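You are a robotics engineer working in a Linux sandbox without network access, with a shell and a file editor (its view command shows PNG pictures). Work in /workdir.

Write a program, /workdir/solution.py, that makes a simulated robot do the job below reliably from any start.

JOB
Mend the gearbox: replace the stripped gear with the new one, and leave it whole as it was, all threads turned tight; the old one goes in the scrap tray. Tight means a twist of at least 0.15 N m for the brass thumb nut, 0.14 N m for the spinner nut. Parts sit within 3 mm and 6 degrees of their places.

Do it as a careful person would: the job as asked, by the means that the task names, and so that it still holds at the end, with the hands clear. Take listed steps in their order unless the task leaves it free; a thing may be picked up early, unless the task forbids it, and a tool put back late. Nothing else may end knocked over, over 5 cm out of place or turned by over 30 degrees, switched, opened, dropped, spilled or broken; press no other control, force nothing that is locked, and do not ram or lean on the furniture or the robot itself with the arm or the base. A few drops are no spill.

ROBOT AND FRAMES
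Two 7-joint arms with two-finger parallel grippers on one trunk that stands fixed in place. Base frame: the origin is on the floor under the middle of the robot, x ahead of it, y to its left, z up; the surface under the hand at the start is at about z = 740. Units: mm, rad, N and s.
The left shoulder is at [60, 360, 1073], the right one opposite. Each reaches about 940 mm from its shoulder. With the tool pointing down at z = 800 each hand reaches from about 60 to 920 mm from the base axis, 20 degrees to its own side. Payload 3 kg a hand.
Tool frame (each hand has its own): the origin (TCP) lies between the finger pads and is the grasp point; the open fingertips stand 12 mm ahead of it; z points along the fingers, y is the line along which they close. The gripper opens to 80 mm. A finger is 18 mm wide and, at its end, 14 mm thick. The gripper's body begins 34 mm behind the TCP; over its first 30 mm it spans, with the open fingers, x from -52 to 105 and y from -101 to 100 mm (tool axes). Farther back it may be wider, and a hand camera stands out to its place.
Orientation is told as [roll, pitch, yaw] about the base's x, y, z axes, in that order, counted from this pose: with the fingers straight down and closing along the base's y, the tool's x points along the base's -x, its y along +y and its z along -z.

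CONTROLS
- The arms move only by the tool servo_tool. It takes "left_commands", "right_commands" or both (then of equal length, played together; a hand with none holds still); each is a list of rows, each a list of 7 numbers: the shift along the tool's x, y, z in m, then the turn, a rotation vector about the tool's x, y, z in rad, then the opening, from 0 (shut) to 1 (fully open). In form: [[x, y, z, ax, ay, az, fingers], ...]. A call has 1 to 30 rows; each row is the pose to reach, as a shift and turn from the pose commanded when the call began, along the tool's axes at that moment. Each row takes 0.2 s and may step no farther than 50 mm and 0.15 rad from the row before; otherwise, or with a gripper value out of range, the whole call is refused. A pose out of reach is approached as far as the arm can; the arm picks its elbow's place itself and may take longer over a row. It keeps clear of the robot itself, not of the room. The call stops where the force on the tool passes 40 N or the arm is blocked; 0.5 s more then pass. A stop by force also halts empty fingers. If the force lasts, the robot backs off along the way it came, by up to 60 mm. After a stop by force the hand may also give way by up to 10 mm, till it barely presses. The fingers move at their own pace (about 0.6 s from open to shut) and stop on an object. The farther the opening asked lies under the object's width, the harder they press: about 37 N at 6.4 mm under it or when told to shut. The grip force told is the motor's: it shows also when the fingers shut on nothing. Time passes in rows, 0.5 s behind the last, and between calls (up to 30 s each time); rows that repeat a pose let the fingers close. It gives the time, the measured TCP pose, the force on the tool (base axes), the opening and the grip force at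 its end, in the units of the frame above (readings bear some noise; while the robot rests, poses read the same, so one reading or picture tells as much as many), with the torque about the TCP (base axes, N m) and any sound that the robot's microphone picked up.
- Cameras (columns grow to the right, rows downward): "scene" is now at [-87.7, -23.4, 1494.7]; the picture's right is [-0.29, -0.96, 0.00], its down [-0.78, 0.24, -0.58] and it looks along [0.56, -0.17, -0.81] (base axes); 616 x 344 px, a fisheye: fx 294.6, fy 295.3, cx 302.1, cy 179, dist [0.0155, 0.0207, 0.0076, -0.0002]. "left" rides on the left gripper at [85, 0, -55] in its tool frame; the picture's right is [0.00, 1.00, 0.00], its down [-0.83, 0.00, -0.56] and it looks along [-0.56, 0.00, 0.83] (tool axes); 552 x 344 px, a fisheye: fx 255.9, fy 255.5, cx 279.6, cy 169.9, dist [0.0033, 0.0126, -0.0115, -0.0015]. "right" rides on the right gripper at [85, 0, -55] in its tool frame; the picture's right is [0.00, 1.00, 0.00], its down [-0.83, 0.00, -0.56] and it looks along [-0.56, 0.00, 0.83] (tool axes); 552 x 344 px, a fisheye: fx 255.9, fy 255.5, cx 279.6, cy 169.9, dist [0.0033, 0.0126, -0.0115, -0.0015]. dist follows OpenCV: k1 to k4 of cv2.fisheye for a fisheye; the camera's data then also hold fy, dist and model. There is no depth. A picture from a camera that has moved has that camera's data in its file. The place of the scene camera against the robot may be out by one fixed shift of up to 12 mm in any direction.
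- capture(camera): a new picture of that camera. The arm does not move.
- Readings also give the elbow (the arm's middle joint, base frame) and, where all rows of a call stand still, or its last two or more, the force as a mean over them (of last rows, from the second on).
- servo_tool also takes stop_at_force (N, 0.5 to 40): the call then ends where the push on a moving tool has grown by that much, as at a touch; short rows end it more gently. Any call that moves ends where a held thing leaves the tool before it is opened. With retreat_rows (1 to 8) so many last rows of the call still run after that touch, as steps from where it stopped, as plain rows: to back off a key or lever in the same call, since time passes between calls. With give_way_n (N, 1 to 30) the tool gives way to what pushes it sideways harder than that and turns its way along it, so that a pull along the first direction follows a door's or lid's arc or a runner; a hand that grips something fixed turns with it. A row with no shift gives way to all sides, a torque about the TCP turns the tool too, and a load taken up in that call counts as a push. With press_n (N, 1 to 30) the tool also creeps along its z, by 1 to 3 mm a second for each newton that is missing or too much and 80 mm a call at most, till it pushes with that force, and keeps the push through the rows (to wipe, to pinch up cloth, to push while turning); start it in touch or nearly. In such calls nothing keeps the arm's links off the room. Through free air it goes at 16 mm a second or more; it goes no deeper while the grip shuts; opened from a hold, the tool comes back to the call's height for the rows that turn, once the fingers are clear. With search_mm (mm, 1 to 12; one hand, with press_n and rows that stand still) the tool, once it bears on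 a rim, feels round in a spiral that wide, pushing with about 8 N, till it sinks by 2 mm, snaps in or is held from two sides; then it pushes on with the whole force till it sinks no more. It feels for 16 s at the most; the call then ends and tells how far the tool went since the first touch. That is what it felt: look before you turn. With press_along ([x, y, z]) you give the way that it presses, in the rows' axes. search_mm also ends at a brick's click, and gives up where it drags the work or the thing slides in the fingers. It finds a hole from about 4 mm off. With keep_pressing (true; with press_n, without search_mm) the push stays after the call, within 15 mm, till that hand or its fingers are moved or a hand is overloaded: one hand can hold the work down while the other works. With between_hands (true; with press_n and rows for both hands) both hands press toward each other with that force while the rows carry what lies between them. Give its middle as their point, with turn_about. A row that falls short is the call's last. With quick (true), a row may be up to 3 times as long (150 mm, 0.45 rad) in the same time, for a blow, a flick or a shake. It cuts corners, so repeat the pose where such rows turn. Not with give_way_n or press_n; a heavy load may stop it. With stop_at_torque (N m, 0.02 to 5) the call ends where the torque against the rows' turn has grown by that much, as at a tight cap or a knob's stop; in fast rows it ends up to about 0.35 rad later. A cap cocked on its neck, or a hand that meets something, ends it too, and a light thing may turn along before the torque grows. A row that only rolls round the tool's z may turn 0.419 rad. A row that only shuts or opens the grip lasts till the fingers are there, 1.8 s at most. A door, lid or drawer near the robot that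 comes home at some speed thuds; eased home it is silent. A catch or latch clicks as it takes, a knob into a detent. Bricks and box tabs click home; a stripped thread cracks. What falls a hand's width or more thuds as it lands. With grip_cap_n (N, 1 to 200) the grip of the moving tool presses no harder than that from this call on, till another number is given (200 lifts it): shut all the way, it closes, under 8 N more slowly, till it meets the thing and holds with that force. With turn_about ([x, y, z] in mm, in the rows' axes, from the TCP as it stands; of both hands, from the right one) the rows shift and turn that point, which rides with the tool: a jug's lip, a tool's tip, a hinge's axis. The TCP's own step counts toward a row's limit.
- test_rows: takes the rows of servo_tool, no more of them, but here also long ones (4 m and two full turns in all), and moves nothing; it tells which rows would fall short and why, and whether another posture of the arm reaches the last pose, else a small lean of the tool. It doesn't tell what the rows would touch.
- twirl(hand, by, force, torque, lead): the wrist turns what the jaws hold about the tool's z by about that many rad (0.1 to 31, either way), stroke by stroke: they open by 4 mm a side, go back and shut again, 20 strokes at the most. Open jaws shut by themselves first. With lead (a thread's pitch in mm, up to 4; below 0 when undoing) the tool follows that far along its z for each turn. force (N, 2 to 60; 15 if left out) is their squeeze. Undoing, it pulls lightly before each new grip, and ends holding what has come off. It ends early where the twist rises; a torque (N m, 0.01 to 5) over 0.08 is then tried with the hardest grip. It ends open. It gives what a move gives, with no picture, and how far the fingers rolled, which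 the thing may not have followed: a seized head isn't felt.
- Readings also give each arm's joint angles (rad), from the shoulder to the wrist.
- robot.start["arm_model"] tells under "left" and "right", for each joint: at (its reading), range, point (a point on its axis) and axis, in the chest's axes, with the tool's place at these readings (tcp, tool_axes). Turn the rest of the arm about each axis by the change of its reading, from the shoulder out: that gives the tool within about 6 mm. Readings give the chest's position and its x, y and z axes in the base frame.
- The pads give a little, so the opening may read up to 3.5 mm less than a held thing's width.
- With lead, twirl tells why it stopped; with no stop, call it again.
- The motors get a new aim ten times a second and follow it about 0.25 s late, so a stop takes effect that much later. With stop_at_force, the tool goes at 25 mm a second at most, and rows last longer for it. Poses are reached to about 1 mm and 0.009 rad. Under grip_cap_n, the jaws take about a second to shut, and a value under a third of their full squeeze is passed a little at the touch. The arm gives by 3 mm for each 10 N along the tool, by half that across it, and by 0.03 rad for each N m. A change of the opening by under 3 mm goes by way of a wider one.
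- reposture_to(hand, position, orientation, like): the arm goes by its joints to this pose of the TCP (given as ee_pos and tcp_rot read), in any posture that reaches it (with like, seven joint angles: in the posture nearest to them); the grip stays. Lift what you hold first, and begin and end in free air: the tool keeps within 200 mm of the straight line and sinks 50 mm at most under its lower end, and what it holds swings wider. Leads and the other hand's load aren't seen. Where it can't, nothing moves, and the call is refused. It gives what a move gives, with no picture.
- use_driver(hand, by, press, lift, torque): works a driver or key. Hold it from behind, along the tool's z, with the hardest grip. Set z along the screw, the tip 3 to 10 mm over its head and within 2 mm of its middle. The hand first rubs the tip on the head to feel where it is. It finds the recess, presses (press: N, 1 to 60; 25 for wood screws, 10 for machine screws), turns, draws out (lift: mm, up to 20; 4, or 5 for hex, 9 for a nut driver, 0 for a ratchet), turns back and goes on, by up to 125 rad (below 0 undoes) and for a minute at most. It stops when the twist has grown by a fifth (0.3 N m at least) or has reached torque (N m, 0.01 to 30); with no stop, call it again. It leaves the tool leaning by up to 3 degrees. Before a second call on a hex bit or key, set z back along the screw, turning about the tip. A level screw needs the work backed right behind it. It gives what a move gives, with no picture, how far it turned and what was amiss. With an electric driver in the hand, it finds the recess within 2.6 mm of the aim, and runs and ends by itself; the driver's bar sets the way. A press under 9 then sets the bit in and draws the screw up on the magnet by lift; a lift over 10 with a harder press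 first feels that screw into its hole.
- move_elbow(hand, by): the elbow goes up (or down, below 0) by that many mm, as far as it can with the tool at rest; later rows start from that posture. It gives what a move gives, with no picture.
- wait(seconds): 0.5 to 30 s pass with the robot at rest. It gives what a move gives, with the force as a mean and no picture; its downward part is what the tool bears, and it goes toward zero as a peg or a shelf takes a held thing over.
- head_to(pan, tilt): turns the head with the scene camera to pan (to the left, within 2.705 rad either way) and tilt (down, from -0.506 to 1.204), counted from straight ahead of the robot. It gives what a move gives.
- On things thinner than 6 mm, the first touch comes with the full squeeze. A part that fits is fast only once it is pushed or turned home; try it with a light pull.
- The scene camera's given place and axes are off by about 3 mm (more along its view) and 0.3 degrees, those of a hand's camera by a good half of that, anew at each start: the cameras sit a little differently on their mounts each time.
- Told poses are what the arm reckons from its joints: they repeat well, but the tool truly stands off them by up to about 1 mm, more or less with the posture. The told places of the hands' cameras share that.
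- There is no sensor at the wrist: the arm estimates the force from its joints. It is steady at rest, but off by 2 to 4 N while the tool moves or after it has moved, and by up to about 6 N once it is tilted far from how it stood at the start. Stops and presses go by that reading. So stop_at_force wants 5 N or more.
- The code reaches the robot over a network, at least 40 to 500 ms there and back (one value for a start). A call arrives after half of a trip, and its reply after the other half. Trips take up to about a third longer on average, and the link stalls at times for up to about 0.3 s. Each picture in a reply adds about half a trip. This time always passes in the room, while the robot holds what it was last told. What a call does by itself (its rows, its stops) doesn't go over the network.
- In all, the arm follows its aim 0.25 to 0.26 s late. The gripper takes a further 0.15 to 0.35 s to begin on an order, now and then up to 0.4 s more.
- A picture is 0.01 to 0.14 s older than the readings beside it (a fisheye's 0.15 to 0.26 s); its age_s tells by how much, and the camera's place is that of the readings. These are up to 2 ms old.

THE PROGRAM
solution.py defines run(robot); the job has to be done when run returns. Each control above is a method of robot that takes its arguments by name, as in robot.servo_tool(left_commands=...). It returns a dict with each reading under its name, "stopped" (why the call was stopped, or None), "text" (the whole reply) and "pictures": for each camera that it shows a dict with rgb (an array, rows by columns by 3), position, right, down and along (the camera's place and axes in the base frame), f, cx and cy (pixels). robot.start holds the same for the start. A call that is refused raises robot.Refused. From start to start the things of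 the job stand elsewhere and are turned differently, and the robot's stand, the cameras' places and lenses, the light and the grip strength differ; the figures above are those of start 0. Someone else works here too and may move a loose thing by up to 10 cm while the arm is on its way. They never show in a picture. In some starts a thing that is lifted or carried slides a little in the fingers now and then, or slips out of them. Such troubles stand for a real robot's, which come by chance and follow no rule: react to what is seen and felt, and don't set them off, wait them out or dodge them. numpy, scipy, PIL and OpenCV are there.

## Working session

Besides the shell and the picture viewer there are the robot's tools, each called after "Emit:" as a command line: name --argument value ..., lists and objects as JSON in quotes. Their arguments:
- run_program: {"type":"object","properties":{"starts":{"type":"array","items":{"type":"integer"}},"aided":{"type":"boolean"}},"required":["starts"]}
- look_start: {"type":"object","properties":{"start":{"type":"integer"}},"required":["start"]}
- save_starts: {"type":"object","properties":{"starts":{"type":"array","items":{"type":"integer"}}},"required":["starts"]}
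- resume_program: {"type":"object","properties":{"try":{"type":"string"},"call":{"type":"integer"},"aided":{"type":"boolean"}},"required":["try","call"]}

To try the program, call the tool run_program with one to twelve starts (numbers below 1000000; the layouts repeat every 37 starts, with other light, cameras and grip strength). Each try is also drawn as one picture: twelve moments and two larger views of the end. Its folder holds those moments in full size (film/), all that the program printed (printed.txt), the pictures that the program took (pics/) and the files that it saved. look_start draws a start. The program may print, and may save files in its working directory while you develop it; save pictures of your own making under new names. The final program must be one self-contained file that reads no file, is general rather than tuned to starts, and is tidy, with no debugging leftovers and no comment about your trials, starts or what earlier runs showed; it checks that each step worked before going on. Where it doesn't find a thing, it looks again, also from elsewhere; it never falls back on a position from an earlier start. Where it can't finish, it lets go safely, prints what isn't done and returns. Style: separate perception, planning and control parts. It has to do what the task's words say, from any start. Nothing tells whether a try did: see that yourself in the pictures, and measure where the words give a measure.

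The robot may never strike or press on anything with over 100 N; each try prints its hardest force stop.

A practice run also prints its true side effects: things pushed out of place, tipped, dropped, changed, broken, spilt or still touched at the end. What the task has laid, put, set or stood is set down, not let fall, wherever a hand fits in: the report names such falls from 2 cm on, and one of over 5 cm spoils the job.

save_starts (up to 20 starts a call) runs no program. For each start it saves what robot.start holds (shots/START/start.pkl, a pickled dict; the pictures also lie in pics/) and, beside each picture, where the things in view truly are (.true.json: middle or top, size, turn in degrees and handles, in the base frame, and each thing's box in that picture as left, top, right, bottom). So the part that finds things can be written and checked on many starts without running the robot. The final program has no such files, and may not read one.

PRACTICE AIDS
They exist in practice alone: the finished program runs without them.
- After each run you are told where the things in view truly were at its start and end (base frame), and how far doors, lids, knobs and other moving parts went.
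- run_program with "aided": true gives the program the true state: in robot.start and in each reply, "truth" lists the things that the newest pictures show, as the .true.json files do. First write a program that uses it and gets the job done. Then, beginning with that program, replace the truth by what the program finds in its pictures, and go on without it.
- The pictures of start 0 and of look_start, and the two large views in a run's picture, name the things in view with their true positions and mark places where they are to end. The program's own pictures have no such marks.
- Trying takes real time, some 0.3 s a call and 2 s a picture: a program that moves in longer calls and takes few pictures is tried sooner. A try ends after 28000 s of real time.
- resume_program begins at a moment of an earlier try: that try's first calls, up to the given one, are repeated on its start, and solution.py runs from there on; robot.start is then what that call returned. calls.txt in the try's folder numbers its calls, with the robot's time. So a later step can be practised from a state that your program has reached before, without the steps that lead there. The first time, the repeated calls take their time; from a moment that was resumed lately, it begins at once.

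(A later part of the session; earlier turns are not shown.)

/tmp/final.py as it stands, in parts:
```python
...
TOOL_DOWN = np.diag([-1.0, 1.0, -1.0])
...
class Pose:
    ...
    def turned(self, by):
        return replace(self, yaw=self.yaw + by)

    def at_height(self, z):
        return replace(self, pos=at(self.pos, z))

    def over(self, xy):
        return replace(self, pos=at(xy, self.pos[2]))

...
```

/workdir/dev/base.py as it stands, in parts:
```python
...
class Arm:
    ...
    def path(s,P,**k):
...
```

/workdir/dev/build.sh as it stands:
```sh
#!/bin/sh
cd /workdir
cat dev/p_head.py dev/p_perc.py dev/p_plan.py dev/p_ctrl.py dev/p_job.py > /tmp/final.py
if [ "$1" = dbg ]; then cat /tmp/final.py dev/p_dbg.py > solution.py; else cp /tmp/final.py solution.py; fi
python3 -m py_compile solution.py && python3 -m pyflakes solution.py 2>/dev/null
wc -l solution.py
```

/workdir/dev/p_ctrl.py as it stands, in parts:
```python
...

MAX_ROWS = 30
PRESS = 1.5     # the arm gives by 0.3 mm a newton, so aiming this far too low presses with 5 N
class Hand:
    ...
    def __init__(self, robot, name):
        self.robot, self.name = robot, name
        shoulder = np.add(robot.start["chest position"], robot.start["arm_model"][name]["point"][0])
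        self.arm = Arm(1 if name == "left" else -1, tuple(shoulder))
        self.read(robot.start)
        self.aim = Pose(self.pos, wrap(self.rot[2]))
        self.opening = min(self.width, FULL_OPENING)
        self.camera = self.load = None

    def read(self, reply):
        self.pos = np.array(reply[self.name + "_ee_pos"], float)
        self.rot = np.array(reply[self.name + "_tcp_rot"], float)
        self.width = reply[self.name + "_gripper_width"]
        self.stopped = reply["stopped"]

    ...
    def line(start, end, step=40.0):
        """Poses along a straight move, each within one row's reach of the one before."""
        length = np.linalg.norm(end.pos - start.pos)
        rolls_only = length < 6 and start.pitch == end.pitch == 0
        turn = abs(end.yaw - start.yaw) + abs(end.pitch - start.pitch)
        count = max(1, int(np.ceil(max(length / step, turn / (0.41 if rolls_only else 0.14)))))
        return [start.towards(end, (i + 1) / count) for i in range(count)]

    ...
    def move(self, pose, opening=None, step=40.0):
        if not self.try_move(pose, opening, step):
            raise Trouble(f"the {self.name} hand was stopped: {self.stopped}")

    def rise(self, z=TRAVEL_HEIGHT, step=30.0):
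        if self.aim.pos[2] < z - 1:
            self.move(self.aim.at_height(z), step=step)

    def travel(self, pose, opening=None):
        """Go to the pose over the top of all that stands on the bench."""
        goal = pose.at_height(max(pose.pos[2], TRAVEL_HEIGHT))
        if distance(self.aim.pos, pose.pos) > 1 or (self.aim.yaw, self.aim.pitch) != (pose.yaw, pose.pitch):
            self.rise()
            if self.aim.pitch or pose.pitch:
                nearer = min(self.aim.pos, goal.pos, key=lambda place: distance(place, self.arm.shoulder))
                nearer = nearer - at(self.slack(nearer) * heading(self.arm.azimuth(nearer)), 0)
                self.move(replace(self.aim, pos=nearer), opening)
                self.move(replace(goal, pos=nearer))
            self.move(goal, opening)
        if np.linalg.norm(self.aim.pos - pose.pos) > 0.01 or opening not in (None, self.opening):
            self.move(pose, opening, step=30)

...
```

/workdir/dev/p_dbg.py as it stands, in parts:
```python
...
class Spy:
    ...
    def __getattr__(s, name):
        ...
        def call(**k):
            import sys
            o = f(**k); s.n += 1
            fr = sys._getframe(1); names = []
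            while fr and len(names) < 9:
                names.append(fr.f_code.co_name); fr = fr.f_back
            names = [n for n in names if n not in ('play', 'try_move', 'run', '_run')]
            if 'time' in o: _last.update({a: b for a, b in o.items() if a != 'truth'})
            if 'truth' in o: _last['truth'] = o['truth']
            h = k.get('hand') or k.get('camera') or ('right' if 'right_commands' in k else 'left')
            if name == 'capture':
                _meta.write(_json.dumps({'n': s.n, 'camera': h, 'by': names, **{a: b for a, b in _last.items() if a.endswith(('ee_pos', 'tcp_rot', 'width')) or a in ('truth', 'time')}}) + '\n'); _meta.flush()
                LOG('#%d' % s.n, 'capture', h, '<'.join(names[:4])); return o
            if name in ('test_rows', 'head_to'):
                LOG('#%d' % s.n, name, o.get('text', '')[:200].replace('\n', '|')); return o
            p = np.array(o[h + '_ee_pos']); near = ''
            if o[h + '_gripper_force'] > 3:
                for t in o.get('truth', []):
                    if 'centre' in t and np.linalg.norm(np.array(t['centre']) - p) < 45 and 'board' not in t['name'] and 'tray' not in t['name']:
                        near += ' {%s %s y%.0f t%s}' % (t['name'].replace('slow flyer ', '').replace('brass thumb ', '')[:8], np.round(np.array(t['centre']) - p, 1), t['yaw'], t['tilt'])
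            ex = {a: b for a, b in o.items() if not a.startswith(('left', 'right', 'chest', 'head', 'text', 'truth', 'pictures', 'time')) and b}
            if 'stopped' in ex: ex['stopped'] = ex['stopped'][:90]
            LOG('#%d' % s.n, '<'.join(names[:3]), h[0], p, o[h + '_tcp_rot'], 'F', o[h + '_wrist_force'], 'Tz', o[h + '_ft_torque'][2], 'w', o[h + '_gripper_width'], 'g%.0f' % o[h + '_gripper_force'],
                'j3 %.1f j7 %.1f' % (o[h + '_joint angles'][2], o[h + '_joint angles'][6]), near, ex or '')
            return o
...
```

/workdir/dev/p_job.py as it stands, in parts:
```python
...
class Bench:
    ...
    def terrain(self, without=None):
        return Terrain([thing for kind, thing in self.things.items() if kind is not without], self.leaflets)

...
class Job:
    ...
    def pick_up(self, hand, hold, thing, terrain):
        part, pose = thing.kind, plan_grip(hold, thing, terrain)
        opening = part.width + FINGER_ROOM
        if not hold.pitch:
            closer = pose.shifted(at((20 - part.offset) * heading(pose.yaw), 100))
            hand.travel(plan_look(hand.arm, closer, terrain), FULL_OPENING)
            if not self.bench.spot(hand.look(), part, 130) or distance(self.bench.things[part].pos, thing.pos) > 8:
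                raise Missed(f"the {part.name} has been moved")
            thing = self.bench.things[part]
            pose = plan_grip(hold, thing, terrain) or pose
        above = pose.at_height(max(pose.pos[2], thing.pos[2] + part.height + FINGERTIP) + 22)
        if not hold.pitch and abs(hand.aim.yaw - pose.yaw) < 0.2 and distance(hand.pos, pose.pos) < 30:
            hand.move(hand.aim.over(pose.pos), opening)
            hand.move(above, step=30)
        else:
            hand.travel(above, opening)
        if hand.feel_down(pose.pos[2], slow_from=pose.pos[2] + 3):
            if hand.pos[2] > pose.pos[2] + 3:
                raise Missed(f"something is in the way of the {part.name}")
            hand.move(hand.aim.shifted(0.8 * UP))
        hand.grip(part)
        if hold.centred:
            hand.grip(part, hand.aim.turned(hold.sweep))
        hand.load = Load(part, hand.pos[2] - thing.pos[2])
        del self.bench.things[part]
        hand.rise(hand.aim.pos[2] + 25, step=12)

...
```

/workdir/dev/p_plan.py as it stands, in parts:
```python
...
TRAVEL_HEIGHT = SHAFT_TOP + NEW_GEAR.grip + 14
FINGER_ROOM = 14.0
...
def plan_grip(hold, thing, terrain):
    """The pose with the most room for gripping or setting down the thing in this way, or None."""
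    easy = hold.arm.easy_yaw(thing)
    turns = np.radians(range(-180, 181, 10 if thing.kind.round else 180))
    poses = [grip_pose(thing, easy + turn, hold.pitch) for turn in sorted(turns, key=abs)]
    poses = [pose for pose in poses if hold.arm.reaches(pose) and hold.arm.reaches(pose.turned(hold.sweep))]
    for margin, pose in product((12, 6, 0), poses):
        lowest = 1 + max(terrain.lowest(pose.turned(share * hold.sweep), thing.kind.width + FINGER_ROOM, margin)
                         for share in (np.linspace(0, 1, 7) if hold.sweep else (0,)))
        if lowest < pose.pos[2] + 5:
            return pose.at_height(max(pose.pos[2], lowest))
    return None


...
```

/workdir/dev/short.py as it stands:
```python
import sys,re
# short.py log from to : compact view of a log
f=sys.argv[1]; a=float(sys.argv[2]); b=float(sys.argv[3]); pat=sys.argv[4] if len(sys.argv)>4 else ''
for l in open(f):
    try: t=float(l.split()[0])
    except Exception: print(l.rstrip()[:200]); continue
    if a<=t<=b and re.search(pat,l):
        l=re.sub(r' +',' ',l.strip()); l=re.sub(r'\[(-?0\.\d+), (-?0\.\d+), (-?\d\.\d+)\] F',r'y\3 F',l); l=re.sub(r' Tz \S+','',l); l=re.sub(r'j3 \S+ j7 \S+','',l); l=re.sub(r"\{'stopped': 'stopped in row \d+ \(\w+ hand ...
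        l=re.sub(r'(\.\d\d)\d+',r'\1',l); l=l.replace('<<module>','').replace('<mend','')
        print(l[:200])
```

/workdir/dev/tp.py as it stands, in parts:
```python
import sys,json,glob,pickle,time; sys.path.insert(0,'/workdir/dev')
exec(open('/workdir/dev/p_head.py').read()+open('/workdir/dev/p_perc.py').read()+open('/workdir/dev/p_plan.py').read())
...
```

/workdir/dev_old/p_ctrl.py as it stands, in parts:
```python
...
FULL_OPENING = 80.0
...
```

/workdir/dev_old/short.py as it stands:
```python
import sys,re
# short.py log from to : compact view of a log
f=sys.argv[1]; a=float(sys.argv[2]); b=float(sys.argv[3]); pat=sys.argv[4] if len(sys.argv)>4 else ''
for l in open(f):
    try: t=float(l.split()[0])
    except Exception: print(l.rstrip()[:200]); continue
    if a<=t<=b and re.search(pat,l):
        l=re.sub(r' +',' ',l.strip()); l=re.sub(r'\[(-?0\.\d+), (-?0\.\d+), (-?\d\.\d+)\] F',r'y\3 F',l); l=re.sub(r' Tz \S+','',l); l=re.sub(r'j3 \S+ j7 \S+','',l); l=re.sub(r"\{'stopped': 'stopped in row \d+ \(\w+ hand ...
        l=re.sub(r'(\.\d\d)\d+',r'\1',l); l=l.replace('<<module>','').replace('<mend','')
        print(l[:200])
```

```bash
cd /workdir; grep -n "class Hand" -A70 dev_old/solution_aided.py | head -120; for s in 0 5 12; do echo $s; grep 'rise<travel l' runs/014_start$s/log.txt | awk '{print $1,$0}' | sed 's/.*\] \[\(.*\)\] F.*/\1/' | tr '\n' ';'; echo; done
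```

```text
94:class Hand:
95-    """One arm: keeps the commanded pose, plays straight moves and holds the last readings."""
96-
97-    def __init__(self, robot, side):
98-        self.robot, self.side = robot, side
99-        self.shoulder = np.add(robot.start["chest position"],
100-                               robot.start["arm_model"][side]["point"][0])
101-        self.read(robot.start)
102-        self.aim = Pose(self.pos, wrap(self.rot[2]))
103-        self.opening = min(self.width, FULL_OPENING)
104-
105-    def read(self, reply):
106-        self.pos = np.array(reply[self.side + "_ee_pos"], float)
107-        self.rot = np.array(reply[self.side + "_tcp_rot"], float)
108-        self.width = reply[self.side + "_gripper_width"]
109-        self.stopped = reply["stopped"]
110-
111-    @property
112-    def axes(self):
113-        return Rotation.from_euler("xyz", self.rot).as_matrix() @ TOOL_DOWN
114-
115-    def adopt_reading(self):
116-        """Take the measured pose as the commanded one, as the robot does after a stop."""
117-        self.aim = Pose(self.pos, self.aim.yaw + wrap(self.rot[2] - self.aim.yaw), self.aim.pitch)
118-
119-    def play(self, steps, **options):
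120-        """Run one call through the steps, each a pose and an opening."""
121-        start, rows, turn = self.aim, [], np.zeros(3)
122-        for pose, opening in steps:
123-            nearest = Rotation.from_matrix(start.axes.T @ pose.axes).as_rotvec()
124-            angle = max(np.linalg.norm(nearest), 1e-9)
125-            turn = min((nearest * (1 + 2 * np.pi * k / angle) for k in (0, -1, 1)),
126-                       key=lambda option: np.linalg.norm(option - turn))
127-            shift = start.axes.T @ (pose.pos - start.pos) / 1000
128-            rows.append([float(v) for v in (*shift, *turn, opening / FULL_OPENING)])
129-        self.read(self.robot.servo_tool(**{self.side + "_commands": rows}, **options))
130-        self.aim, self.opening = steps[-1]
131-        if self.stopped:
132-            line = self.aim.pos - start.pos
133-            share = (self.pos - start.pos) @ line / max(line @ line, 1e-9)
134-            self.aim = start.towards(self.aim, float(np.clip(share, 0, 1)))
135-        if np.linalg.norm(self.pos - self.aim.pos) > 8 or abs(wrap(self.rot[2] - self.aim.yaw)) > 0.05:
136-            self.stopped = self.stopped or "fell short"
137-            self.aim = steps[-1][0]
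138-            self.adopt_reading()
139-
140-    @staticmethod
141-    def line(start, end, step=40.0):
142-        """Poses along a straight move, each within one row's reach of the one before."""
143-        distance = np.linalg.norm(end.pos - start.pos)
144-        rolls_only = distance < 6 and start.pitch == end.pitch == 0
145-        turn = abs(end.yaw - start.yaw) + abs(end.pitch - start.pitch)
146-        count = max(1, int(np.ceil(max(distance / step, turn / (0.41 if rolls_only else 0.14)))))
147-        return [start.towards(end, (i + 1) / count) for i in range(count)]
148-
149-    def try_move(self, pose, opening=None, step=40.0, **options):
150-        """Go straight to the pose; tells whether the move ran to its end."""
151-        opening = self.opening if opening is None else opening
152-        poses = self.line(self.aim, pose, step)
153-        for first in range(0, len(poses), MAX_ROWS):
154-            self.play([(p, opening) for p in poses[first:first + MAX_ROWS]], **options)
155-            if self.stopped:
156-                return False
157-        return True
158-
159-    def move(self, pose, opening=None, step=40.0):
160-        if not self.try_move(pose, opening, step):
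161-            raise Trouble(f"the {self.side} hand was stopped: {self.stopped}")
162-
163-    def set_opening(self, opening):
164-        self.play([(self.aim, opening)])
0
0.002, -0.002, 1.138;0.0, 0.0, 0.01;-0.003, 0.0, -1.56;-0.002, 0.0, -1.569;0.002, 0.0, 1.211;0.002, 0.0, -0.579;0.0, 0.004, 1.072;0.0, 0.002, -0.794;0.002, -0.002, -1.573;0.002, -0.002, -1.566;-0.002, 0.0, -0.361;0.004, 0.0, -0.811;-0.003, 0.0, -0.361;-0.001, 0.002, -1.558;0.0, 0.0, -1.571;0.0, -0.004, -2.15;-0.005, 0.0, -1.159;-0.005, -0.004, -2.358;-0.005, -0.004, -1.262;-0.007, -0.002, -1.571;-0.004, -0.005, -1.56;-0.005, -0.005, -1.56;-0.004, -0.003, -1.125;
5
-0.002, 0.004, 1.134;0.0, 0.0, 0.009;0.0, 0.003, -1.56;0.001, -0.002, -1.572;-0.002, 0.002, 1.208;0.002, 0.0, 0.642;-0.002, -0.002, 1.068;0.002, 0.003, -0.623;-0.002, -0.002, -1.572;0.003, -0.002, -1.571;-0.002, -0.002, -0.363;-0.002, 0.002, -0.733;-0.002, -0.002, -0.359;-0.005, 0.0, -1.578;-0.005, -0.002, -1.573;0.0, -0.004, -2.15;0.0, 0.002, -1.1;-0.003, 0.0, -2.358;-0.002, -0.005, -1.225;-0.002, -0.009, -1.576;-0.002, -0.007, -1.566;0.0, -0.01, -1.571;0.0, -0.007, -1.131;
12
-0.002, 0.002, 1.159;-0.001, -0.004, 0.016;0.0, 0.0, -1.559;-0.002, -0.002, -1.573;0.0, 0.0, 1.235;0.0, 0.004, -0.588;0.0, 0.004, 1.098;0.0, 0.0, -0.789;0.002, 0.0, -1.564;0.0, 0.0, -1.574;-0.002, -0.004, -0.337;-0.002, 0.005, -2.162;0.002, 0.002, -0.333;0.002, 0.002, -0.333;0.002, 0.0, -1.573;0.0, 0.002, -1.564;-0.004, 0.003, -2.157;0.0, 0.0, 3.023;
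```

```bash
cd /workdir; cat > dev/ed.py <<'E'
def sub(f,a,b):
    f='/workdir/dev/'+f; s=open(f).read(); assert s.count(a)==1,(f,s.count(a),a); open(f,'w').write(s.replace(a,b))
E
python3 - <<'E'
import sys; sys.path.insert(0,'/workdir/dev')
from ed import sub
sub('p_ctrl.py','''    def play(self, steps, **options):
        """Run one call through the steps, each a pose and an opening."""
        start, rows, turn = self.aim, [], np.zeros(3)
        for pose, opening in steps:
            nearest = Rotation.from_matrix(start.axes.T @ pose.axes).as_rotvec()
            angle = max(np.linalg.norm(nearest), 1e-9)
            turn = min((nearest * (1 + 2 * np.pi * k / angle) for k in (0, -1, 1)),
                       key=lambda option: np.linalg.norm(option - turn))
            shift = start.axes.T @ (pose.pos - start.pos) / 1000
            rows.append([float(v) for v in (*shift, *turn, opening / FULL_OPENING)])
        self.read(self.robot.servo_tool(**{self.name + "_commands": rows}, **options))
        end, self.opening = steps[-1]
        self.aim = end
        if self.stopped:
''','''    def note_drift(self):
        """Rows are relative, so small errors add up. In free air the readings show them."""
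        measured = Rotation.from_euler("xyz", self.rot).as_matrix() @ TOOL_DOWN
        turn = Rotation.from_matrix(measured @ self.aim.axes.T).as_rotvec()
        self.drifted = (self.aim.pos + self.pos) / 2, Rotation.from_rotvec(turn / 2).as_matrix() @ self.aim.axes

    def rows(self, steps):
        """The steps as rows of a call, led by one that takes out any drift."""
        origin, axes = self.drifted or (self.aim.pos, self.aim.axes)
        rows, turn = [], np.zeros(3)
        for pose, opening in [(self.aim, self.opening)] * bool(self.drifted) + steps:
            nearest = Rotation.from_matrix(axes.T @ pose.axes).as_rotvec()
            angle = max(np.linalg.norm(nearest), 1e-9)
            turn = min((nearest * (1 + 2 * np.pi * k / angle) for k in (0, -1, 1)),
                       key=lambda option: np.linalg.norm(option - turn))
            shift = axes.T @ (pose.pos - origin) / 1000
            rows.append([float(v) for v in (*shift, *turn, opening / FULL_OPENING)])
        return rows

    def play(self, steps, **options):
        """Go through the steps, each a pose and an opening; tells whether they ran to their end."""
        for first in range(0, len(steps), MAX_STEPS):
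            self.servo(steps[first:first + MAX_STEPS], **options)
            if self.stopped:
                return False
        return True

    def servo(self, steps, **options):
        self.read(self.robot.servo_tool(**{self.name + "_commands": self.rows(steps)}, **options))
        start, (end, self.opening) = self.aim, steps[-1]
        self.aim, self.drifted = end, None
        if self.stopped:
''')
sub('p_ctrl.py','MAX_ROWS = 30','MAX_STEPS = 29')
sub('p_ctrl.py','self.camera = self.load = None','self.camera = self.load = self.drifted = None')
sub('p_ctrl.py','''        rolls_only = length < 6 and start.pitch == end.pitch == 0
        turn = abs(end.yaw - start.yaw) + abs(end.pitch - start.pitch)
        count = max(1, int(np.ceil(max(length / step, turn / (0.41 if rolls_only else 0.14)))))
        return''','''        turn = abs(end.yaw - start.yaw) + abs(end.pitch - start.pitch)
        count = max(length / step, turn / 0.14)
        if start.pitch == end.pitch == 0:
            count = min(count, max(length / 0.5, turn / 0.41))      # rows that only roll may turn farther
        count = max(1, int(np.ceil(count)))
        return''')
sub('p_ctrl.py','''        poses = self.line(self.aim, pose, step)
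        for first in range(0, len(poses), MAX_ROWS):
            self.play([(p, opening) for p in poses[first:first + MAX_ROWS]], **options)
            if self.stopped:
                return False
        return True
''','''        return self.play([(p, opening) for p in self.line(self.aim, pose, step)], **options)
''')
sub('p_ctrl.py','''    def rise(self, z=TRAVEL_HEIGHT, step=30.0):
        if self.aim.pos[2] < z - 1:
            self.move(self.aim.at_height(z), step=step)
''','''    def fly(self, pose, opening=None, step=40.0):
        """Move through free air."""
        self.move(pose, opening, step)
        self.note_drift()

    def rise(self, z=TRAVEL_HEIGHT, step=30.0):
        if self.aim.pos[2] < z - 1:
            self.fly(self.aim.at_height(z), step=step)
''')
sub('p_ctrl.py','''                self.move(replace(self.aim, pos=nearer), opening)
                self.move(replace(goal, pos=nearer))
            self.move(goal, opening)
''','''                self.fly(replace(self.aim, pos=nearer), opening)
                self.fly(replace(goal, pos=nearer))
            self.fly(goal, opening)
''')
sub('p_ctrl.py','self.move(pose, opening, step=30)','self.fly(pose, opening, step=30)')
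sub('p_job.py','''            hand.move(hand.aim.over(pose.pos), opening)
            hand.move(above, step=30)''','''            hand.fly(hand.aim.over(pose.pos), opening)
            hand.fly(above, step=30)''')
sub('p_plan.py','''    for margin, pose in product((12, 6, 0), poses):
        lowest = 1 + max(terrain.lowest(pose.turned(share * hold.sweep), thing.kind.width + FINGER_ROOM, margin)
                         for share in (np.linspace(0, 1, 7) if hold.sweep else (0,)))
        if lowest < pose.pos[2] + 5:
''','''    for (margin, higher), pose in product(((12, 1), (6, 1), (0, 1), (0, 5)), poses):
        lowest = 1 + max(terrain.lowest(pose.turned(share * hold.sweep), thing.kind.width + FINGER_ROOM, margin)
                         for share in (np.linspace(0, 1, 7) if hold.sweep else (0,)))
        if lowest < pose.pos[2] + higher:
''')
sub('p_dbg.py',"('play', 'try_move', 'run', '_run')","('play', 'servo', 'try_move', 'move', 'run', '_run', 'persist', 'mend')")
E
dev/build.sh dbg
```

```text
1316 solution.py
```

Emit:
run_program --starts '[8,12,23,10,13,17,1,2,26,40,41,43]' --aided true

```text
start 8: the program ran to its end; ended at 399 s after 177 calls; force stops 0; side effects: none; picture: runs/015_start8/film.png
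truly, at the start (base frame, mm): new gear middle [858.0, 82.0, 763.0], turned 103.0 degrees; gear guard middle [750.0, 150.0, 826.0], turned -90.0 degrees; slow flyer propeller middle [750.0, 150.0, 859.0], turned -90.0 degrees; brass thumb nut middle [750.0, 206.0, 837.0], turned -90.0 degrees; brass thumb nut middle [750.0, 94.0, 837.0], turned -90.0 degrees; spinner nut middle [750.0, 150.0, 880.0], turned -90.0 degrees; stripped gear middle [750.0, 150.0, 831.0], turned -90.0 degrees; scrap tray top [715.0, -86.0, 744.0], turned 179.0 degrees; drive parts board middle [730.0, 415.0, 752.0], turned -90.0 degrees; scrap tray middle [715.0, -86.0, 754.0], turned 179.0 degrees
truly, at the end (base frame, mm): new gear middle [858.0, 82.0, 763.0], turned 103.0 degrees; gear guard middle [745.0, 440.0, 761.0], turned -90.0 degrees; slow flyer propeller middle [689.0, 419.0, 754.0], turned -91.0 degrees; brass thumb nut middle [624.0, 476.0, 756.0], turned 38.0 degrees; brass thumb nut middle [624.0, 354.0, 756.0], turned -35.0 degrees; spinner nut middle [627.0, 415.0, 765.0], turned 16.0 degrees; stripped gear middle [713.0, -87.0, 767.0], turned -104.0 degrees; scrap tray top [715.0, -86.0, 744.0], turned 179.0 degrees; quad propeller middle [656.0, -410.0, 763.0], turned -90.0 degrees; quad propeller middle [712.0, -410.0, 763.0], turned -90.0 degrees
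Stopped: neither hand can get at the new gear.
Not done: fit the new gear; fit the guard; fit the first thumb nut; fit the second thumb nut; fit the propeller; fit the spinner nut; see that the stripped gear is still in the scrap tray.

start 12: the program ran to its end; ended at 1135 s after 447 calls; force stops 0; side effects: none; picture: runs/015_start12/film.png
truly, at the start (base frame, mm): new gear middle [683.0, -158.0, 763.0], turned -82.0 degrees; gear guard middle [800.0, 100.0, 826.0], turned -90.0 degrees; slow flyer propeller middle [800.0, 100.0, 859.0], turned -90.0 degrees; brass thumb nut middle [800.0, 156.0, 837.0], turned -90.0 degrees; brass thumb nut middle [800.0, 44.0, 837.0], turned -90.0 degrees; spinner nut middle [800.0, 100.0, 880.0], turned -90.0 degrees; stripped gear middle [800.0, 100.0, 831.0], turned -90.0 degrees; scrap tray top [860.0, -155.0, 744.0], turned -90.0 degrees
truly, at the end (base frame, mm): new gear middle [800.0, 99.0, 831.0], turned 6.0 degrees; gear guard middle [801.0, 99.0, 826.0], turned -90.0 degrees; slow flyer propeller middle [800.0, 99.0, 859.0], turned -92.0 degrees; brass thumb nut middle [800.0, 156.0, 837.0], turned 115.0 degrees; brass thumb nut middle [800.0, 44.0, 837.0], turned 131.0 degrees; spinner nut middle [800.0, 100.0, 881.0], turned 163.0 degrees; stripped gear middle [850.0, -155.0, 767.0], turned 40.0 degrees; scrap tray top [860.0, -155.0, 744.0], turned -90.0 degrees; quad propeller middle [706.0, -460.0, 763.0], turned -90.0 degrees
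The gearbox is mended and the stripped gear is in the scrap tray.

start 23: the program ran to its end; ended at 393 s after 149 calls; force stops 0; side effects: none; picture: runs/015_start23/film.png
truly, at the start (base frame, mm): new gear middle [743.0, 18.0, 763.0], turned 100.0 degrees; gear guard middle [800.0, 200.0, 826.0], turned -90.0 degrees; slow flyer propeller middle [800.0, 200.0, 859.0], turned -90.0 degrees; brass thumb nut middle [800.0, 256.0, 837.0], turned -90.0 degrees; brass thumb nut middle [800.0, 144.0, 837.0], turned -90.0 degrees; spinner nut middle [800.0, 200.0, 880.0], turned -90.0 degrees; stripped gear middle [800.0, 200.0, 831.0], turned -90.0 degrees; scrap tray top [860.0, -55.0, 744.0], turned -90.0 degrees; quad propeller middle [706.0, -360.0, 763.0], turned -90.0 degrees; quad propeller middle [762.0, -360.0, 763.0], turned -90.0 degrees; scrap tray middle [860.0, -55.0, 754.0], turned -90.0 degrees; quad propeller middle [818.0, -360.0, 763.0], turned -90.0 degrees; propeller board middle [790.0, -360.0, 752.0], turned -90.0 degrees
truly, at the end (base frame, mm): new gear middle [743.0, 18.0, 763.0], turned 100.0 degrees; gear guard middle [800.0, 200.0, 826.0], turned -90.0 degrees; slow flyer propeller middle [739.0, 467.0, 754.0], turned -89.0 degrees; brass thumb nut middle [759.0, 343.0, 747.0], turned -47.0 degrees; spinner nut middle [678.0, 465.0, 765.0], turned 9.0 degrees; stripped gear middle [800.0, 200.0, 831.0], turned -90.0 degrees; scrap tray top [860.0, -55.0, 744.0], turned -90.0 degrees
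the first thumb nut slipped out of the fingers; trying again
the second thumb nut slipped out of the fingers; trying again
the fingers did not close on the second thumb nut; trying again
Stopped: the second thumb nut is nowhere to be seen.
Not done: take off the second thumb nut; take off the guard; put the stripped gear in the scrap tray; fit the new gear; fit the guard; fit the first thumb nut; fit the second thumb nut; fit the propeller; fit the spinner nut; see that the stripped gear is still in the scrap tray.

start 10: the program ran to its end; ended at 964 s after 414 calls; force stops 0; side effects: none; picture: runs/015_start10/film.png
truly, at the start (base frame, mm): new gear middle [764.0, -35.0, 763.0], turned -43.0 degrees; gear guard middle [750.0, 250.0, 826.0], turned -90.0 degrees; slow flyer propeller middle [750.0, 250.0, 859.0], turned -90.0 degrees; brass thumb nut middle [750.0, 306.0, 837.0], turned -90.0 degrees; brass thumb nut middle [750.0, 194.0, 837.0], turned -90.0 degrees; spinner nut middle [750.0, 250.0, 880.0], turned -90.0 degrees; stripped gear middle [750.0, 250.0, 831.0], turned -90.0 degrees; scrap tray top [629.0, 121.0, 744.0], turned 115.0 degrees; scrap tray middle [629.0, 121.0, 754.0], turned 115.0 degrees
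truly, at the end (base frame, mm): new gear middle [751.0, 250.0, 831.0], turned 74.0 degrees; gear guard middle [751.0, 249.0, 826.0], turned -90.0 degrees; slow flyer propeller middle [751.0, 250.0, 859.0], turned -92.0 degrees; brass thumb nut middle [750.0, 306.0, 837.0], turned -149.0 degrees; brass thumb nut middle [750.0, 194.0, 837.0], turned -157.0 degrees; spinner nut middle [750.0, 250.0, 881.0], turned 165.0 degrees; stripped gear middle [627.0, 121.0, 767.0], turned -103.0 degrees; scrap tray top [629.0, 121.0, 744.0], turned 115.0 degrees; quad propeller middle [656.0, -310.0, 763.0], turned -90.0 degrees
The gearbox is mended and the stripped gear is in the scrap tray.

start 13: the program ran to its end; ended at 1010 s after 425 calls; force stops 0; side effects: none; picture: runs/015_start13/film.png
truly, at the start (base frame, mm): new gear middle [653.0, 17.0, 763.0], turned -85.0 degrees; gear guard middle [800.0, 100.0, 826.0], turned -90.0 degrees; slow flyer propeller middle [800.0, 100.0, 859.0], turned -90.0 degrees; brass thumb nut middle [800.0, 156.0, 837.0], turned -90.0 degrees; brass thumb nut middle [800.0, 44.0, 837.0], turned -90.0 degrees; spinner nut middle [800.0, 100.0, 880.0], turned -90.0 degrees; stripped gear middle [800.0, 100.0, 831.0], turned -90.0 degrees; scrap tray top [704.0, -190.0, 744.0], turned 174.0 degrees; scrap tray middle [704.0, -190.0, 754.0], turned 174.0 degrees; quad propeller middle [706.0, -460.0, 763.0], turned -90.0 degrees
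truly, at the end (base frame, mm): new gear middle [800.0, 100.0, 831.0], turned -52.0 degrees; gear guard middle [800.0, 100.0, 826.0], turned 90.0 degrees; slow flyer propeller middle [800.0, 99.0, 859.0], turned -92.0 degrees; brass thumb nut middle [800.0, 156.0, 837.0], turned 138.0 degrees; brass thumb nut middle [800.0, 44.0, 837.0], turned 131.0 degrees; spinner nut middle [800.0, 100.0, 881.0], turned 177.0 degrees; stripped gear middle [704.0, -192.0, 767.0], turned -116.0 degrees; scrap tray top [704.0, -190.0, 744.0], turned 174.0 degrees; quad propeller middle [706.0, -460.0, 763.0], turned -90.0 degrees
the second thumb nut slipped out of the fingers; trying again
The gearbox is mended and the stripped gear is in the scrap tray.

start 17: the program ran to its end; ended at 1035 s after 477 calls; force stops 0; side effects: none; picture: runs/015_start17/film.png
truly, at the start (base frame, mm): new gear middle [644.0, 32.0, 763.0], turned -27.0 degrees; gear guard middle [800.0, 200.0, 826.0], turned -90.0 degrees; slow flyer propeller middle [800.0, 200.0, 859.0], turned -90.0 degrees; brass thumb nut middle [800.0, 256.0, 837.0], turned -90.0 degrees; brass thumb nut middle [800.0, 144.0, 837.0], turned -90.0 degrees; spinner nut middle [800.0, 200.0, 880.0], turned -90.0 degrees; stripped gear middle [800.0, 200.0, 831.0], turned -90.0 degrees; scrap tray top [860.0, -55.0, 744.0], turned -90.0 degrees; quad propeller middle [706.0, -360.0, 763.0], turned -90.0 degrees; quad propeller middle [762.0, -360.0, 763.0], turned -90.0 degrees; propeller board middle [790.0, -360.0, 752.0], turned -90.0 degrees; quad propeller middle [818.0, -360.0, 763.0], turned -90.0 degrees
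truly, at the end (base frame, mm): new gear middle [800.0, 200.0, 831.0], turned 80.0 degrees; gear guard middle [800.0, 199.0, 826.0], turned 90.0 degrees; slow flyer propeller middle [800.0, 199.0, 859.0], turned -92.0 degrees; brass thumb nut middle [800.0, 256.0, 837.0], turned -165.0 degrees; brass thumb nut middle [800.0, 144.0, 837.0], turned -156.0 degrees; spinner nut middle [800.0, 200.0, 881.0], turned 164.0 degrees; stripped gear middle [846.0, -83.0, 767.0], turned 176.0 degrees; scrap tray top [860.0, -55.0, 744.0], turned -90.0 degrees
the scrap tray has been moved out of this hand's reach; trying again
the fingers did not close on the stripped gear; trying again
The gearbox is mended and the stripped gear is in the scrap tray.

start 1: the program ran to its end; ended at 1045 s after 437 calls; force stops 0; side effects: none; picture: runs/015_start1/film.png
truly, at the start (base frame, mm): new gear middle [672.0, 103.0, 763.0], turned -45.0 degrees; gear guard middle [750.0, 250.0, 826.0], turned -90.0 degrees; slow flyer propeller middle [750.0, 250.0, 859.0], turned -90.0 degrees; brass thumb nut middle [750.0, 306.0, 837.0], turned -90.0 degrees; brass thumb nut middle [750.0, 194.0, 837.0], turned -90.0 degrees; spinner nut middle [750.0, 250.0, 880.0], turned -90.0 degrees; stripped gear middle [750.0, 250.0, 831.0], turned -90.0 degrees; scrap tray top [810.0, -5.0, 744.0], turned -90.0 degrees; quad propeller middle [656.0, -310.0, 763.0], turned -90.0 degrees; quad propeller middle [712.0, -310.0, 763.0], turned -90.0 degrees; quad propeller middle [768.0, -310.0, 763.0], turned -90.0 degrees; propeller board middle [740.0, -310.0, 752.0], turned -90.0 degrees; scrap tray middle [810.0, -5.0, 754.0], turned -90.0 degrees; quad propeller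 middle [824.0, -310.0, 763.0], turned -90.0 degrees; drive parts board middle [730.0, 515.0, 752.0], turned -90.0 degrees
truly, at the end (base frame, mm): new gear middle [750.0, 250.0, 831.0], turned -32.0 degrees; gear guard middle [750.0, 249.0, 826.0], turned 90.0 degrees; slow flyer propeller middle [750.0, 250.0, 859.0], turned -91.0 degrees; brass thumb nut middle [750.0, 306.0, 837.0], turned -147.0 degrees; brass thumb nut middle [750.0, 194.0, 837.0], turned -145.0 degrees; spinner nut middle [750.0, 250.0, 881.0], turned 161.0 degrees; stripped gear middle [798.0, -6.0, 767.0], turned 94.0 degrees; scrap tray top [810.0, -5.0, 744.0], turned -90.0 degrees; quad propeller middle [656.0, -310.0, 763.0], turned -90.0 degrees
The gearbox is mended and the stripped gear is in the scrap tray.

start 2: the program ran to its end; ended at 987 s after 422 calls; force stops 0; side effects: none; picture: runs/015_start2/film.png
truly, at the start (base frame, mm): new gear middle [646.0, 245.0, 763.0], turned 178.0 degrees; gear guard middle [750.0, 300.0, 826.0], turned -90.0 degrees; slow flyer propeller middle [750.0, 300.0, 859.0], turned -90.0 degrees; brass thumb nut middle [750.0, 356.0, 837.0], turned -90.0 degrees; brass thumb nut middle [750.0, 244.0, 837.0], turned -90.0 degrees; spinner nut middle [750.0, 300.0, 880.0], turned -90.0 degrees; stripped gear middle [750.0, 300.0, 831.0], turned -90.0 degrees; scrap tray top [810.0, 45.0, 744.0], turned -90.0 degrees; drive parts board middle [730.0, 565.0, 752.0], turned -90.0 degrees
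truly, at the end (base frame, mm): new gear middle [750.0, 300.0, 831.0], turned 87.0 degrees; gear guard middle [750.0, 300.0, 826.0], turned 90.0 degrees; slow flyer propeller middle [750.0, 300.0, 859.0], turned -91.0 degrees; brass thumb nut middle [750.0, 356.0, 837.0], turned -150.0 degrees; brass thumb nut middle [750.0, 244.0, 837.0], turned -144.0 degrees; spinner nut middle [750.0, 300.0, 880.0], turned 153.0 degrees; stripped gear middle [798.0, 70.0, 767.0], turned -106.0 degrees; scrap tray top [810.0, 45.0, 744.0], turned -90.0 degrees
the fingers did not close on the new gear; trying again
The gearbox is mended and the stripped gear is in the scrap tray.

start 26: the program ran to its end; ended at 1331 s after 496 calls; force stops 0; side effects: none; picture: runs/015_start26/film.png
truly, at the start (base frame, mm): new gear middle [686.0, 57.0, 763.0], turned -175.0 degrees; gear guard middle [800.0, 150.0, 826.0], turned -90.0 degrees; slow flyer propeller middle [800.0, 150.0, 859.0], turned -90.0 degrees; brass thumb nut middle [800.0, 206.0, 837.0], turned -90.0 degrees; brass thumb nut middle [800.0, 94.0, 837.0], turned -90.0 degrees; spinner nut middle [800.0, 150.0, 880.0], turned -90.0 degrees; stripped gear middle [800.0, 150.0, 831.0], turned -90.0 degrees; scrap tray top [860.0, -105.0, 744.0], turned -90.0 degrees
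truly, at the end (base frame, mm): new gear middle [800.0, 150.0, 831.0], turned -92.0 degrees; gear guard middle [800.0, 150.0, 826.0], turned 90.0 degrees; slow flyer propeller middle [800.0, 150.0, 859.0], turned -90.0 degrees; brass thumb nut middle [800.0, 206.0, 837.0], turned -47.0 degrees; brass thumb nut middle [800.0, 94.0, 837.0], turned -145.0 degrees; spinner nut middle [800.0, 150.0, 881.0], turned 160.0 degrees; stripped gear middle [851.0, -130.0, 767.0], turned 58.0 degrees; scrap tray top [860.0, -105.0, 744.0], turned -90.0 degrees; quad propeller middle [706.0, -410.0, 763.0], turned -90.0 degrees
the first thumb nut jams on its thread; trying again
The gearbox is mended and the stripped gear is in the scrap tray.

start 40: the program ran to its end; ended at 431 s after 187 calls; force stops 0; side effects: none; picture: runs/015_start40/film.png
truly, at the start (base frame, mm): new gear middle [648.0, 177.0, 763.0], turned -72.0 degrees; gear guard middle [750.0, 100.0, 826.0], turned -90.0 degrees; slow flyer propeller middle [750.0, 100.0, 859.0], turned -90.0 degrees; brass thumb nut middle [750.0, 156.0, 837.0], turned -90.0 degrees; brass thumb nut middle [750.0, 44.0, 837.0], turned -90.0 degrees; spinner nut middle [750.0, 100.0, 880.0], turned -90.0 degrees; stripped gear middle [750.0, 100.0, 831.0], turned -90.0 degrees; scrap tray top [810.0, -155.0, 744.0], turned -90.0 degrees; quad propeller middle [656.0, -460.0, 763.0], turned -90.0 degrees; quad propeller middle [712.0, -460.0, 763.0], turned -90.0 degrees; scrap tray middle [810.0, -155.0, 754.0], turned -90.0 degrees; quad propeller middle [768.0, -460.0, 763.0], turned -90.0 degrees; propeller board middle [740.0, -460.0, 752.0], turned -90.0 degrees; quad propeller middle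 [824.0, -460.0, 763.0], turned -90.0 degrees; drive parts board middle [730.0, 365.0, 752.0], turned -90.0 degrees
truly, at the end (base frame, mm): new gear middle [648.0, 177.0, 763.0], turned -72.0 degrees; gear guard middle [745.0, 388.0, 761.0], turned 91.0 degrees; slow flyer propeller middle [689.0, 367.0, 754.0], turned -96.0 degrees; brass thumb nut middle [626.0, 423.0, 756.0], turned -41.0 degrees; brass thumb nut middle [625.0, 302.0, 756.0], turned -39.0 degrees; spinner nut middle [627.0, 364.0, 765.0], turned 6.0 degrees; stripped gear middle [614.0, 75.0, 763.0], turned -85.0 degrees; scrap tray top [810.0, -155.0, 744.0], turned -90.0 degrees; quad propeller middle [656.0, -460.0, 763.0], turned -90.0 degrees; quad propeller middle [712.0, -460.0, 763.0], turned -90.0 degrees
the stripped gear slipped out of the fingers; trying again
the stripped gear slipped out of the fingers; trying again
Stopped: the right hand was stopped: stopped in row 2 (right hand): the held thing left the tool; the commanded pose is now the measured one.
Not done: put the stripped gear in the scrap tray; fit the new gear; fit the guard; fit the first thumb nut; fit the second thumb nut; fit the propeller; fit the spinner nut; see that the stripped gear is still in the scrap tray.

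start 41: the program ran to its end; ended at 977 s after 485 calls; force stops 0; side effects: none; picture: runs/015_start41/film.png
truly, at the start (base frame, mm): new gear middle [686.0, -99.0, 763.0], turned 107.0 degrees; gear guard middle [750.0, 200.0, 826.0], turned -90.0 degrees; slow flyer propeller middle [750.0, 200.0, 859.0], turned -90.0 degrees; brass thumb nut middle [750.0, 256.0, 837.0], turned -90.0 degrees; brass thumb nut middle [750.0, 144.0, 837.0], turned -90.0 degrees; spinner nut middle [750.0, 200.0, 880.0], turned -90.0 degrees; stripped gear middle [750.0, 200.0, 831.0], turned -90.0 degrees; scrap tray top [810.0, -55.0, 744.0], turned -90.0 degrees; scrap tray middle [810.0, -55.0, 754.0], turned -90.0 degrees; drive parts board middle [730.0, 465.0, 752.0], turned -90.0 degrees
truly, at the end (base frame, mm): new gear middle [750.0, 200.0, 831.0], turned -139.0 degrees; gear guard middle [750.0, 200.0, 826.0], turned -90.0 degrees; slow flyer propeller middle [688.0, 466.0, 754.0], turned -90.0 degrees; brass thumb nut middle [634.0, 506.0, 761.0], turned 136.0 degrees; brass thumb nut middle [626.0, 404.0, 756.0], turned 49.0 degrees; spinner nut middle [628.0, 465.0, 765.0], turned 8.0 degrees; stripped gear middle [799.0, -82.0, 767.0], turned -118.0 degrees; scrap tray top [810.0, -55.0, 744.0], turned -90.0 degrees; quad propeller middle [656.0, -360.0, 763.0], turned -90.0 degrees
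the first thumb nut slipped out of the fingers; trying again
the fingers did not close on the first thumb nut; trying again
the first thumb nut does not take the thread; trying again
the fingers did not close on the first thumb nut; trying again
the fingers did not close on the first thumb nut; trying again
the fingers did not close on the first thumb nut; trying again
the first thumb nut does not take the thread; trying again
the fingers did not close on the first thumb nut; trying again
the fingers did not close on the first thumb nut; trying again
the fingers did not close on the first thumb nut; trying again
Stopped: the first thumb nut gave trouble 8 times.
Not done: fit the first thumb nut; fit the second thumb nut; fit the propeller; fit the spinner nut; see that the stripped gear is still in the scrap tray.

start 43: the program ran to its end; ended at 1053 s after 404 calls; force stops 0; side effects: none; picture: runs/015_start43/film.png
truly, at the start (base frame, mm): new gear middle [600.0, -20.0, 763.0], turned 32.0 degrees; gear guard middle [750.0, 150.0, 826.0], turned -90.0 degrees; slow flyer propeller middle [750.0, 150.0, 859.0], turned -90.0 degrees; brass thumb nut middle [750.0, 206.0, 837.0], turned -90.0 degrees; brass thumb nut middle [750.0, 94.0, 837.0], turned -90.0 degrees; spinner nut middle [750.0, 150.0, 880.0], turned -90.0 degrees; stripped gear middle [750.0, 150.0, 831.0], turned -90.0 degrees; scrap tray top [734.0, -67.0, 744.0], turned -1.0 degrees; drive parts board middle [730.0, 415.0, 752.0], turned -90.0 degrees
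truly, at the end (base frame, mm): new gear middle [750.0, 150.0, 831.0], turned 147.0 degrees; gear guard middle [750.0, 149.0, 826.0], turned -90.0 degrees; slow flyer propeller middle [750.0, 149.0, 859.0], turned -91.0 degrees; brass thumb nut middle [750.0, 206.0, 837.0], turned -167.0 degrees; brass thumb nut middle [750.0, 94.0, 837.0], turned 133.0 degrees; spinner nut middle [750.0, 150.0, 881.0], turned 159.0 degrees; stripped gear middle [734.0, -54.0, 767.0], turned -101.0 degrees; scrap tray top [734.0, -67.0, 744.0], turned -1.0 degrees; quad propeller middle [656.0, -410.0, 763.0], turned -90.0 degrees; quad propeller middle [712.0, -410.0, 763.0], turned -90.0 degrees
the fingers did not close on the new gear; trying again
The gearbox is mended and the stripped gear is in the scrap tray.
```

```bash
cd /workdir; python3 dev/short.py runs/015_start23/log.txt 225 400 | cut -c1-210 | grep -v 'unscrew<detach<strip\|grip<unscrew' | tail -60
```

```text
249.5 #89 fly<rise<unscrew l [800.2 255.6 871. ] y1.35 F [-0.2, 0.0, -0.8] w 21.6 g37  {nut [-0.2 1.4 -9. ] y-33 t0}
251.0 #90 fly<rise<travel l [800.2 256. 927.5] y1.36 F [-0.1, -0.8, -1.2] w 21.6 g37  {nut [-0.2 1. -8.5] y-33 t0}
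253.7 #91 fly<travel<put_away l [696.5 480. 928.3] y0.45 F [-0.8, 0.8, -1.1] w 0.0 g29  STOP the held thing left the tool; 
255.5 #92 check_load<fly<travel l [697.9 475.9 928.5] y0.45 F [0.5, -0.3, -0.7] w 0.0 g29 
257.2 #93 fly<travel<locate l [699.3 471.8 928.1] y0.18 F [0.5, -0.9, 0.7] w 80.0 g0 
257.2 #94 capture left look<locate<strip
259.6 #95 fly<travel<locate l [699. 473.7 928.2] y-1.39 F [0.7, -0.9, -0.8] w 80.0 g0 
259.6 #96 capture left look<locate<strip
263.4 #97 fly<travel<locate l [838.3 475.9 978. ] y0.15 F [0.2, -1.1, 0.6] w 80.0 g0 
263.4 #98 capture left look<locate<strip
266.1 #99 fly<travel<locate l [697.6 614.9 977.9] y0.37 F [-0.3, -1.0, -1.2] w 80.0 g0 
266.1 #100 capture left look<locate<strip
271.3 #101 fly<travel<close_on l [800.4 143.8 926.6] y-1.71 F [-0.3, -0.4, 0.2] w 36.8 g0 
272.8 #102 fly<travel<close_on l [799.9 142.8 873.3] y-1.71 F [0.1, -0.8, 0.6] w 36.8 g0 
274.9 #103 feel_down<close_on<unscrew l [799.6 143.4 847.8] y-1.71 F [0.1, -1.5, -0.5] w 36.8 g0 
276.1 #104 feel_down<close_on<unscrew l [799.6 143.4 844.6] y-1.71 F [0.1, -1.3, -0.2] w 36.8 g0 
277.6 #105 grip<close_on<unscrew l [799.9 143.4 844.7] y-1.71 F [1.5, -1.0, -0.2] w 21.6 g37  {nut [ 0.1 0.6 -7.7] y-90 t0}
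355.2 #125 fly<rise<unscrew l [800.8 143.1 869.3] y1.21 F [-0.4, -1.1, -1.2] w 21.8 g37  {nut [ 0.2 0.9 -8.3] y65 t0}
356.7 #126 fly<rise<travel l [799.7 143.2 927.6] y1.21 F [0.1, 0.2, -0.6] w 15.1 g0 
359.1 #127 fly<travel<close_on l [800.1 142.8 928.1] y-1.72 F [1.1, -0.2, 0.4] w 37.0 g0 
360.7 #128 fly<travel<close_on l [800.4 143.2 873.6] y-1.71 F [0.1, -0.2, 0.9] w 37.0 g0 
362.7 #129 feel_down<close_on<unscrew l [801.1 142.4 847.9] y-1.71 F [0.4, -0.5, 1.3] w 37.0 g0 
364.0 #130 feel_down<close_on<unscrew l [801.2 142.7 844.9] y-1.71 F [-0.4, -0.3, 0.4] w 37.0 g0 
365.4 #131 grip<close_on<unscrew l [799.8 142.7 844.8] y-1.71 F [-3.6, 0.1, 0.6] w 4.4 g36 
366.8 #132 grip<close_on<unscrew l [799.8 142.7 844.8] y-1.71 F [-3.7, 0.2, 1.0] w 4.4 g37 
368.3 #133 release<grip<close_on l [800.9 143. 844.5] y-1.71 F [-0.2, -0.4, -0.1] w 37.6 g0 
369.8 #134 fly<rise<travel l [800.8 143.3 927.2] y-1.71 F [1.2, -0.8, -0.4] w 37.6 g0 
371.6 #135 fly<travel<locate l [801.1 143.7 928.3] y-0.27 F [0.9, 0.3, 0.0] w 80.0 g0 
371.6 #136 capture left look<locate<strip
374.0 #137 fly<travel<locate l [800.8 143. 928.2] y-1.86 F [0.1, -0.4, -0.4] w 80.0 g0 
374.0 #138 capture left look<locate<strip
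378.0 #139 fly<travel<locate l [824.2 170.7 977.7] y-0.23 F [-0.1, 0.3, -1.4] w 80.0 g0 
378.0 #140 capture left look<locate<strip
380.2 #141 fly<travel<locate l [800.7 282.7 977.4] y-0.10 F [-0.4, -1.3, -0.6] w 80.0 g0 
380.2 #142 capture left look<locate<strip
382.9 #143 fly<travel<locate l [660.8 143.2 977.9] y-0.34 F [0.5, 0.4, 0.7] w 80.0 g0 
382.9 #144 capture left look<locate<strip
385.7 #145 fly<travel<locate l [764.7 20.5 978. ] y-0.44 F [0.1, 0.0, -0.4] w 80.0 g0 
385.7 #146 capture left look<locate<strip
389.3 #147 fly<travel<locate l [ 630.5 220.2 1127.6] y-0.00 F [0.4, -0.4, -0.2] w 80.0 g0 
389.3 #148 capture left look<locate<strip
392.9 #149 fly<travel<withdraw l [ 469.4 480.1 1127.8] y-0.00 F [0.0, -0.5, -0.3] w 80.0 g0 
```

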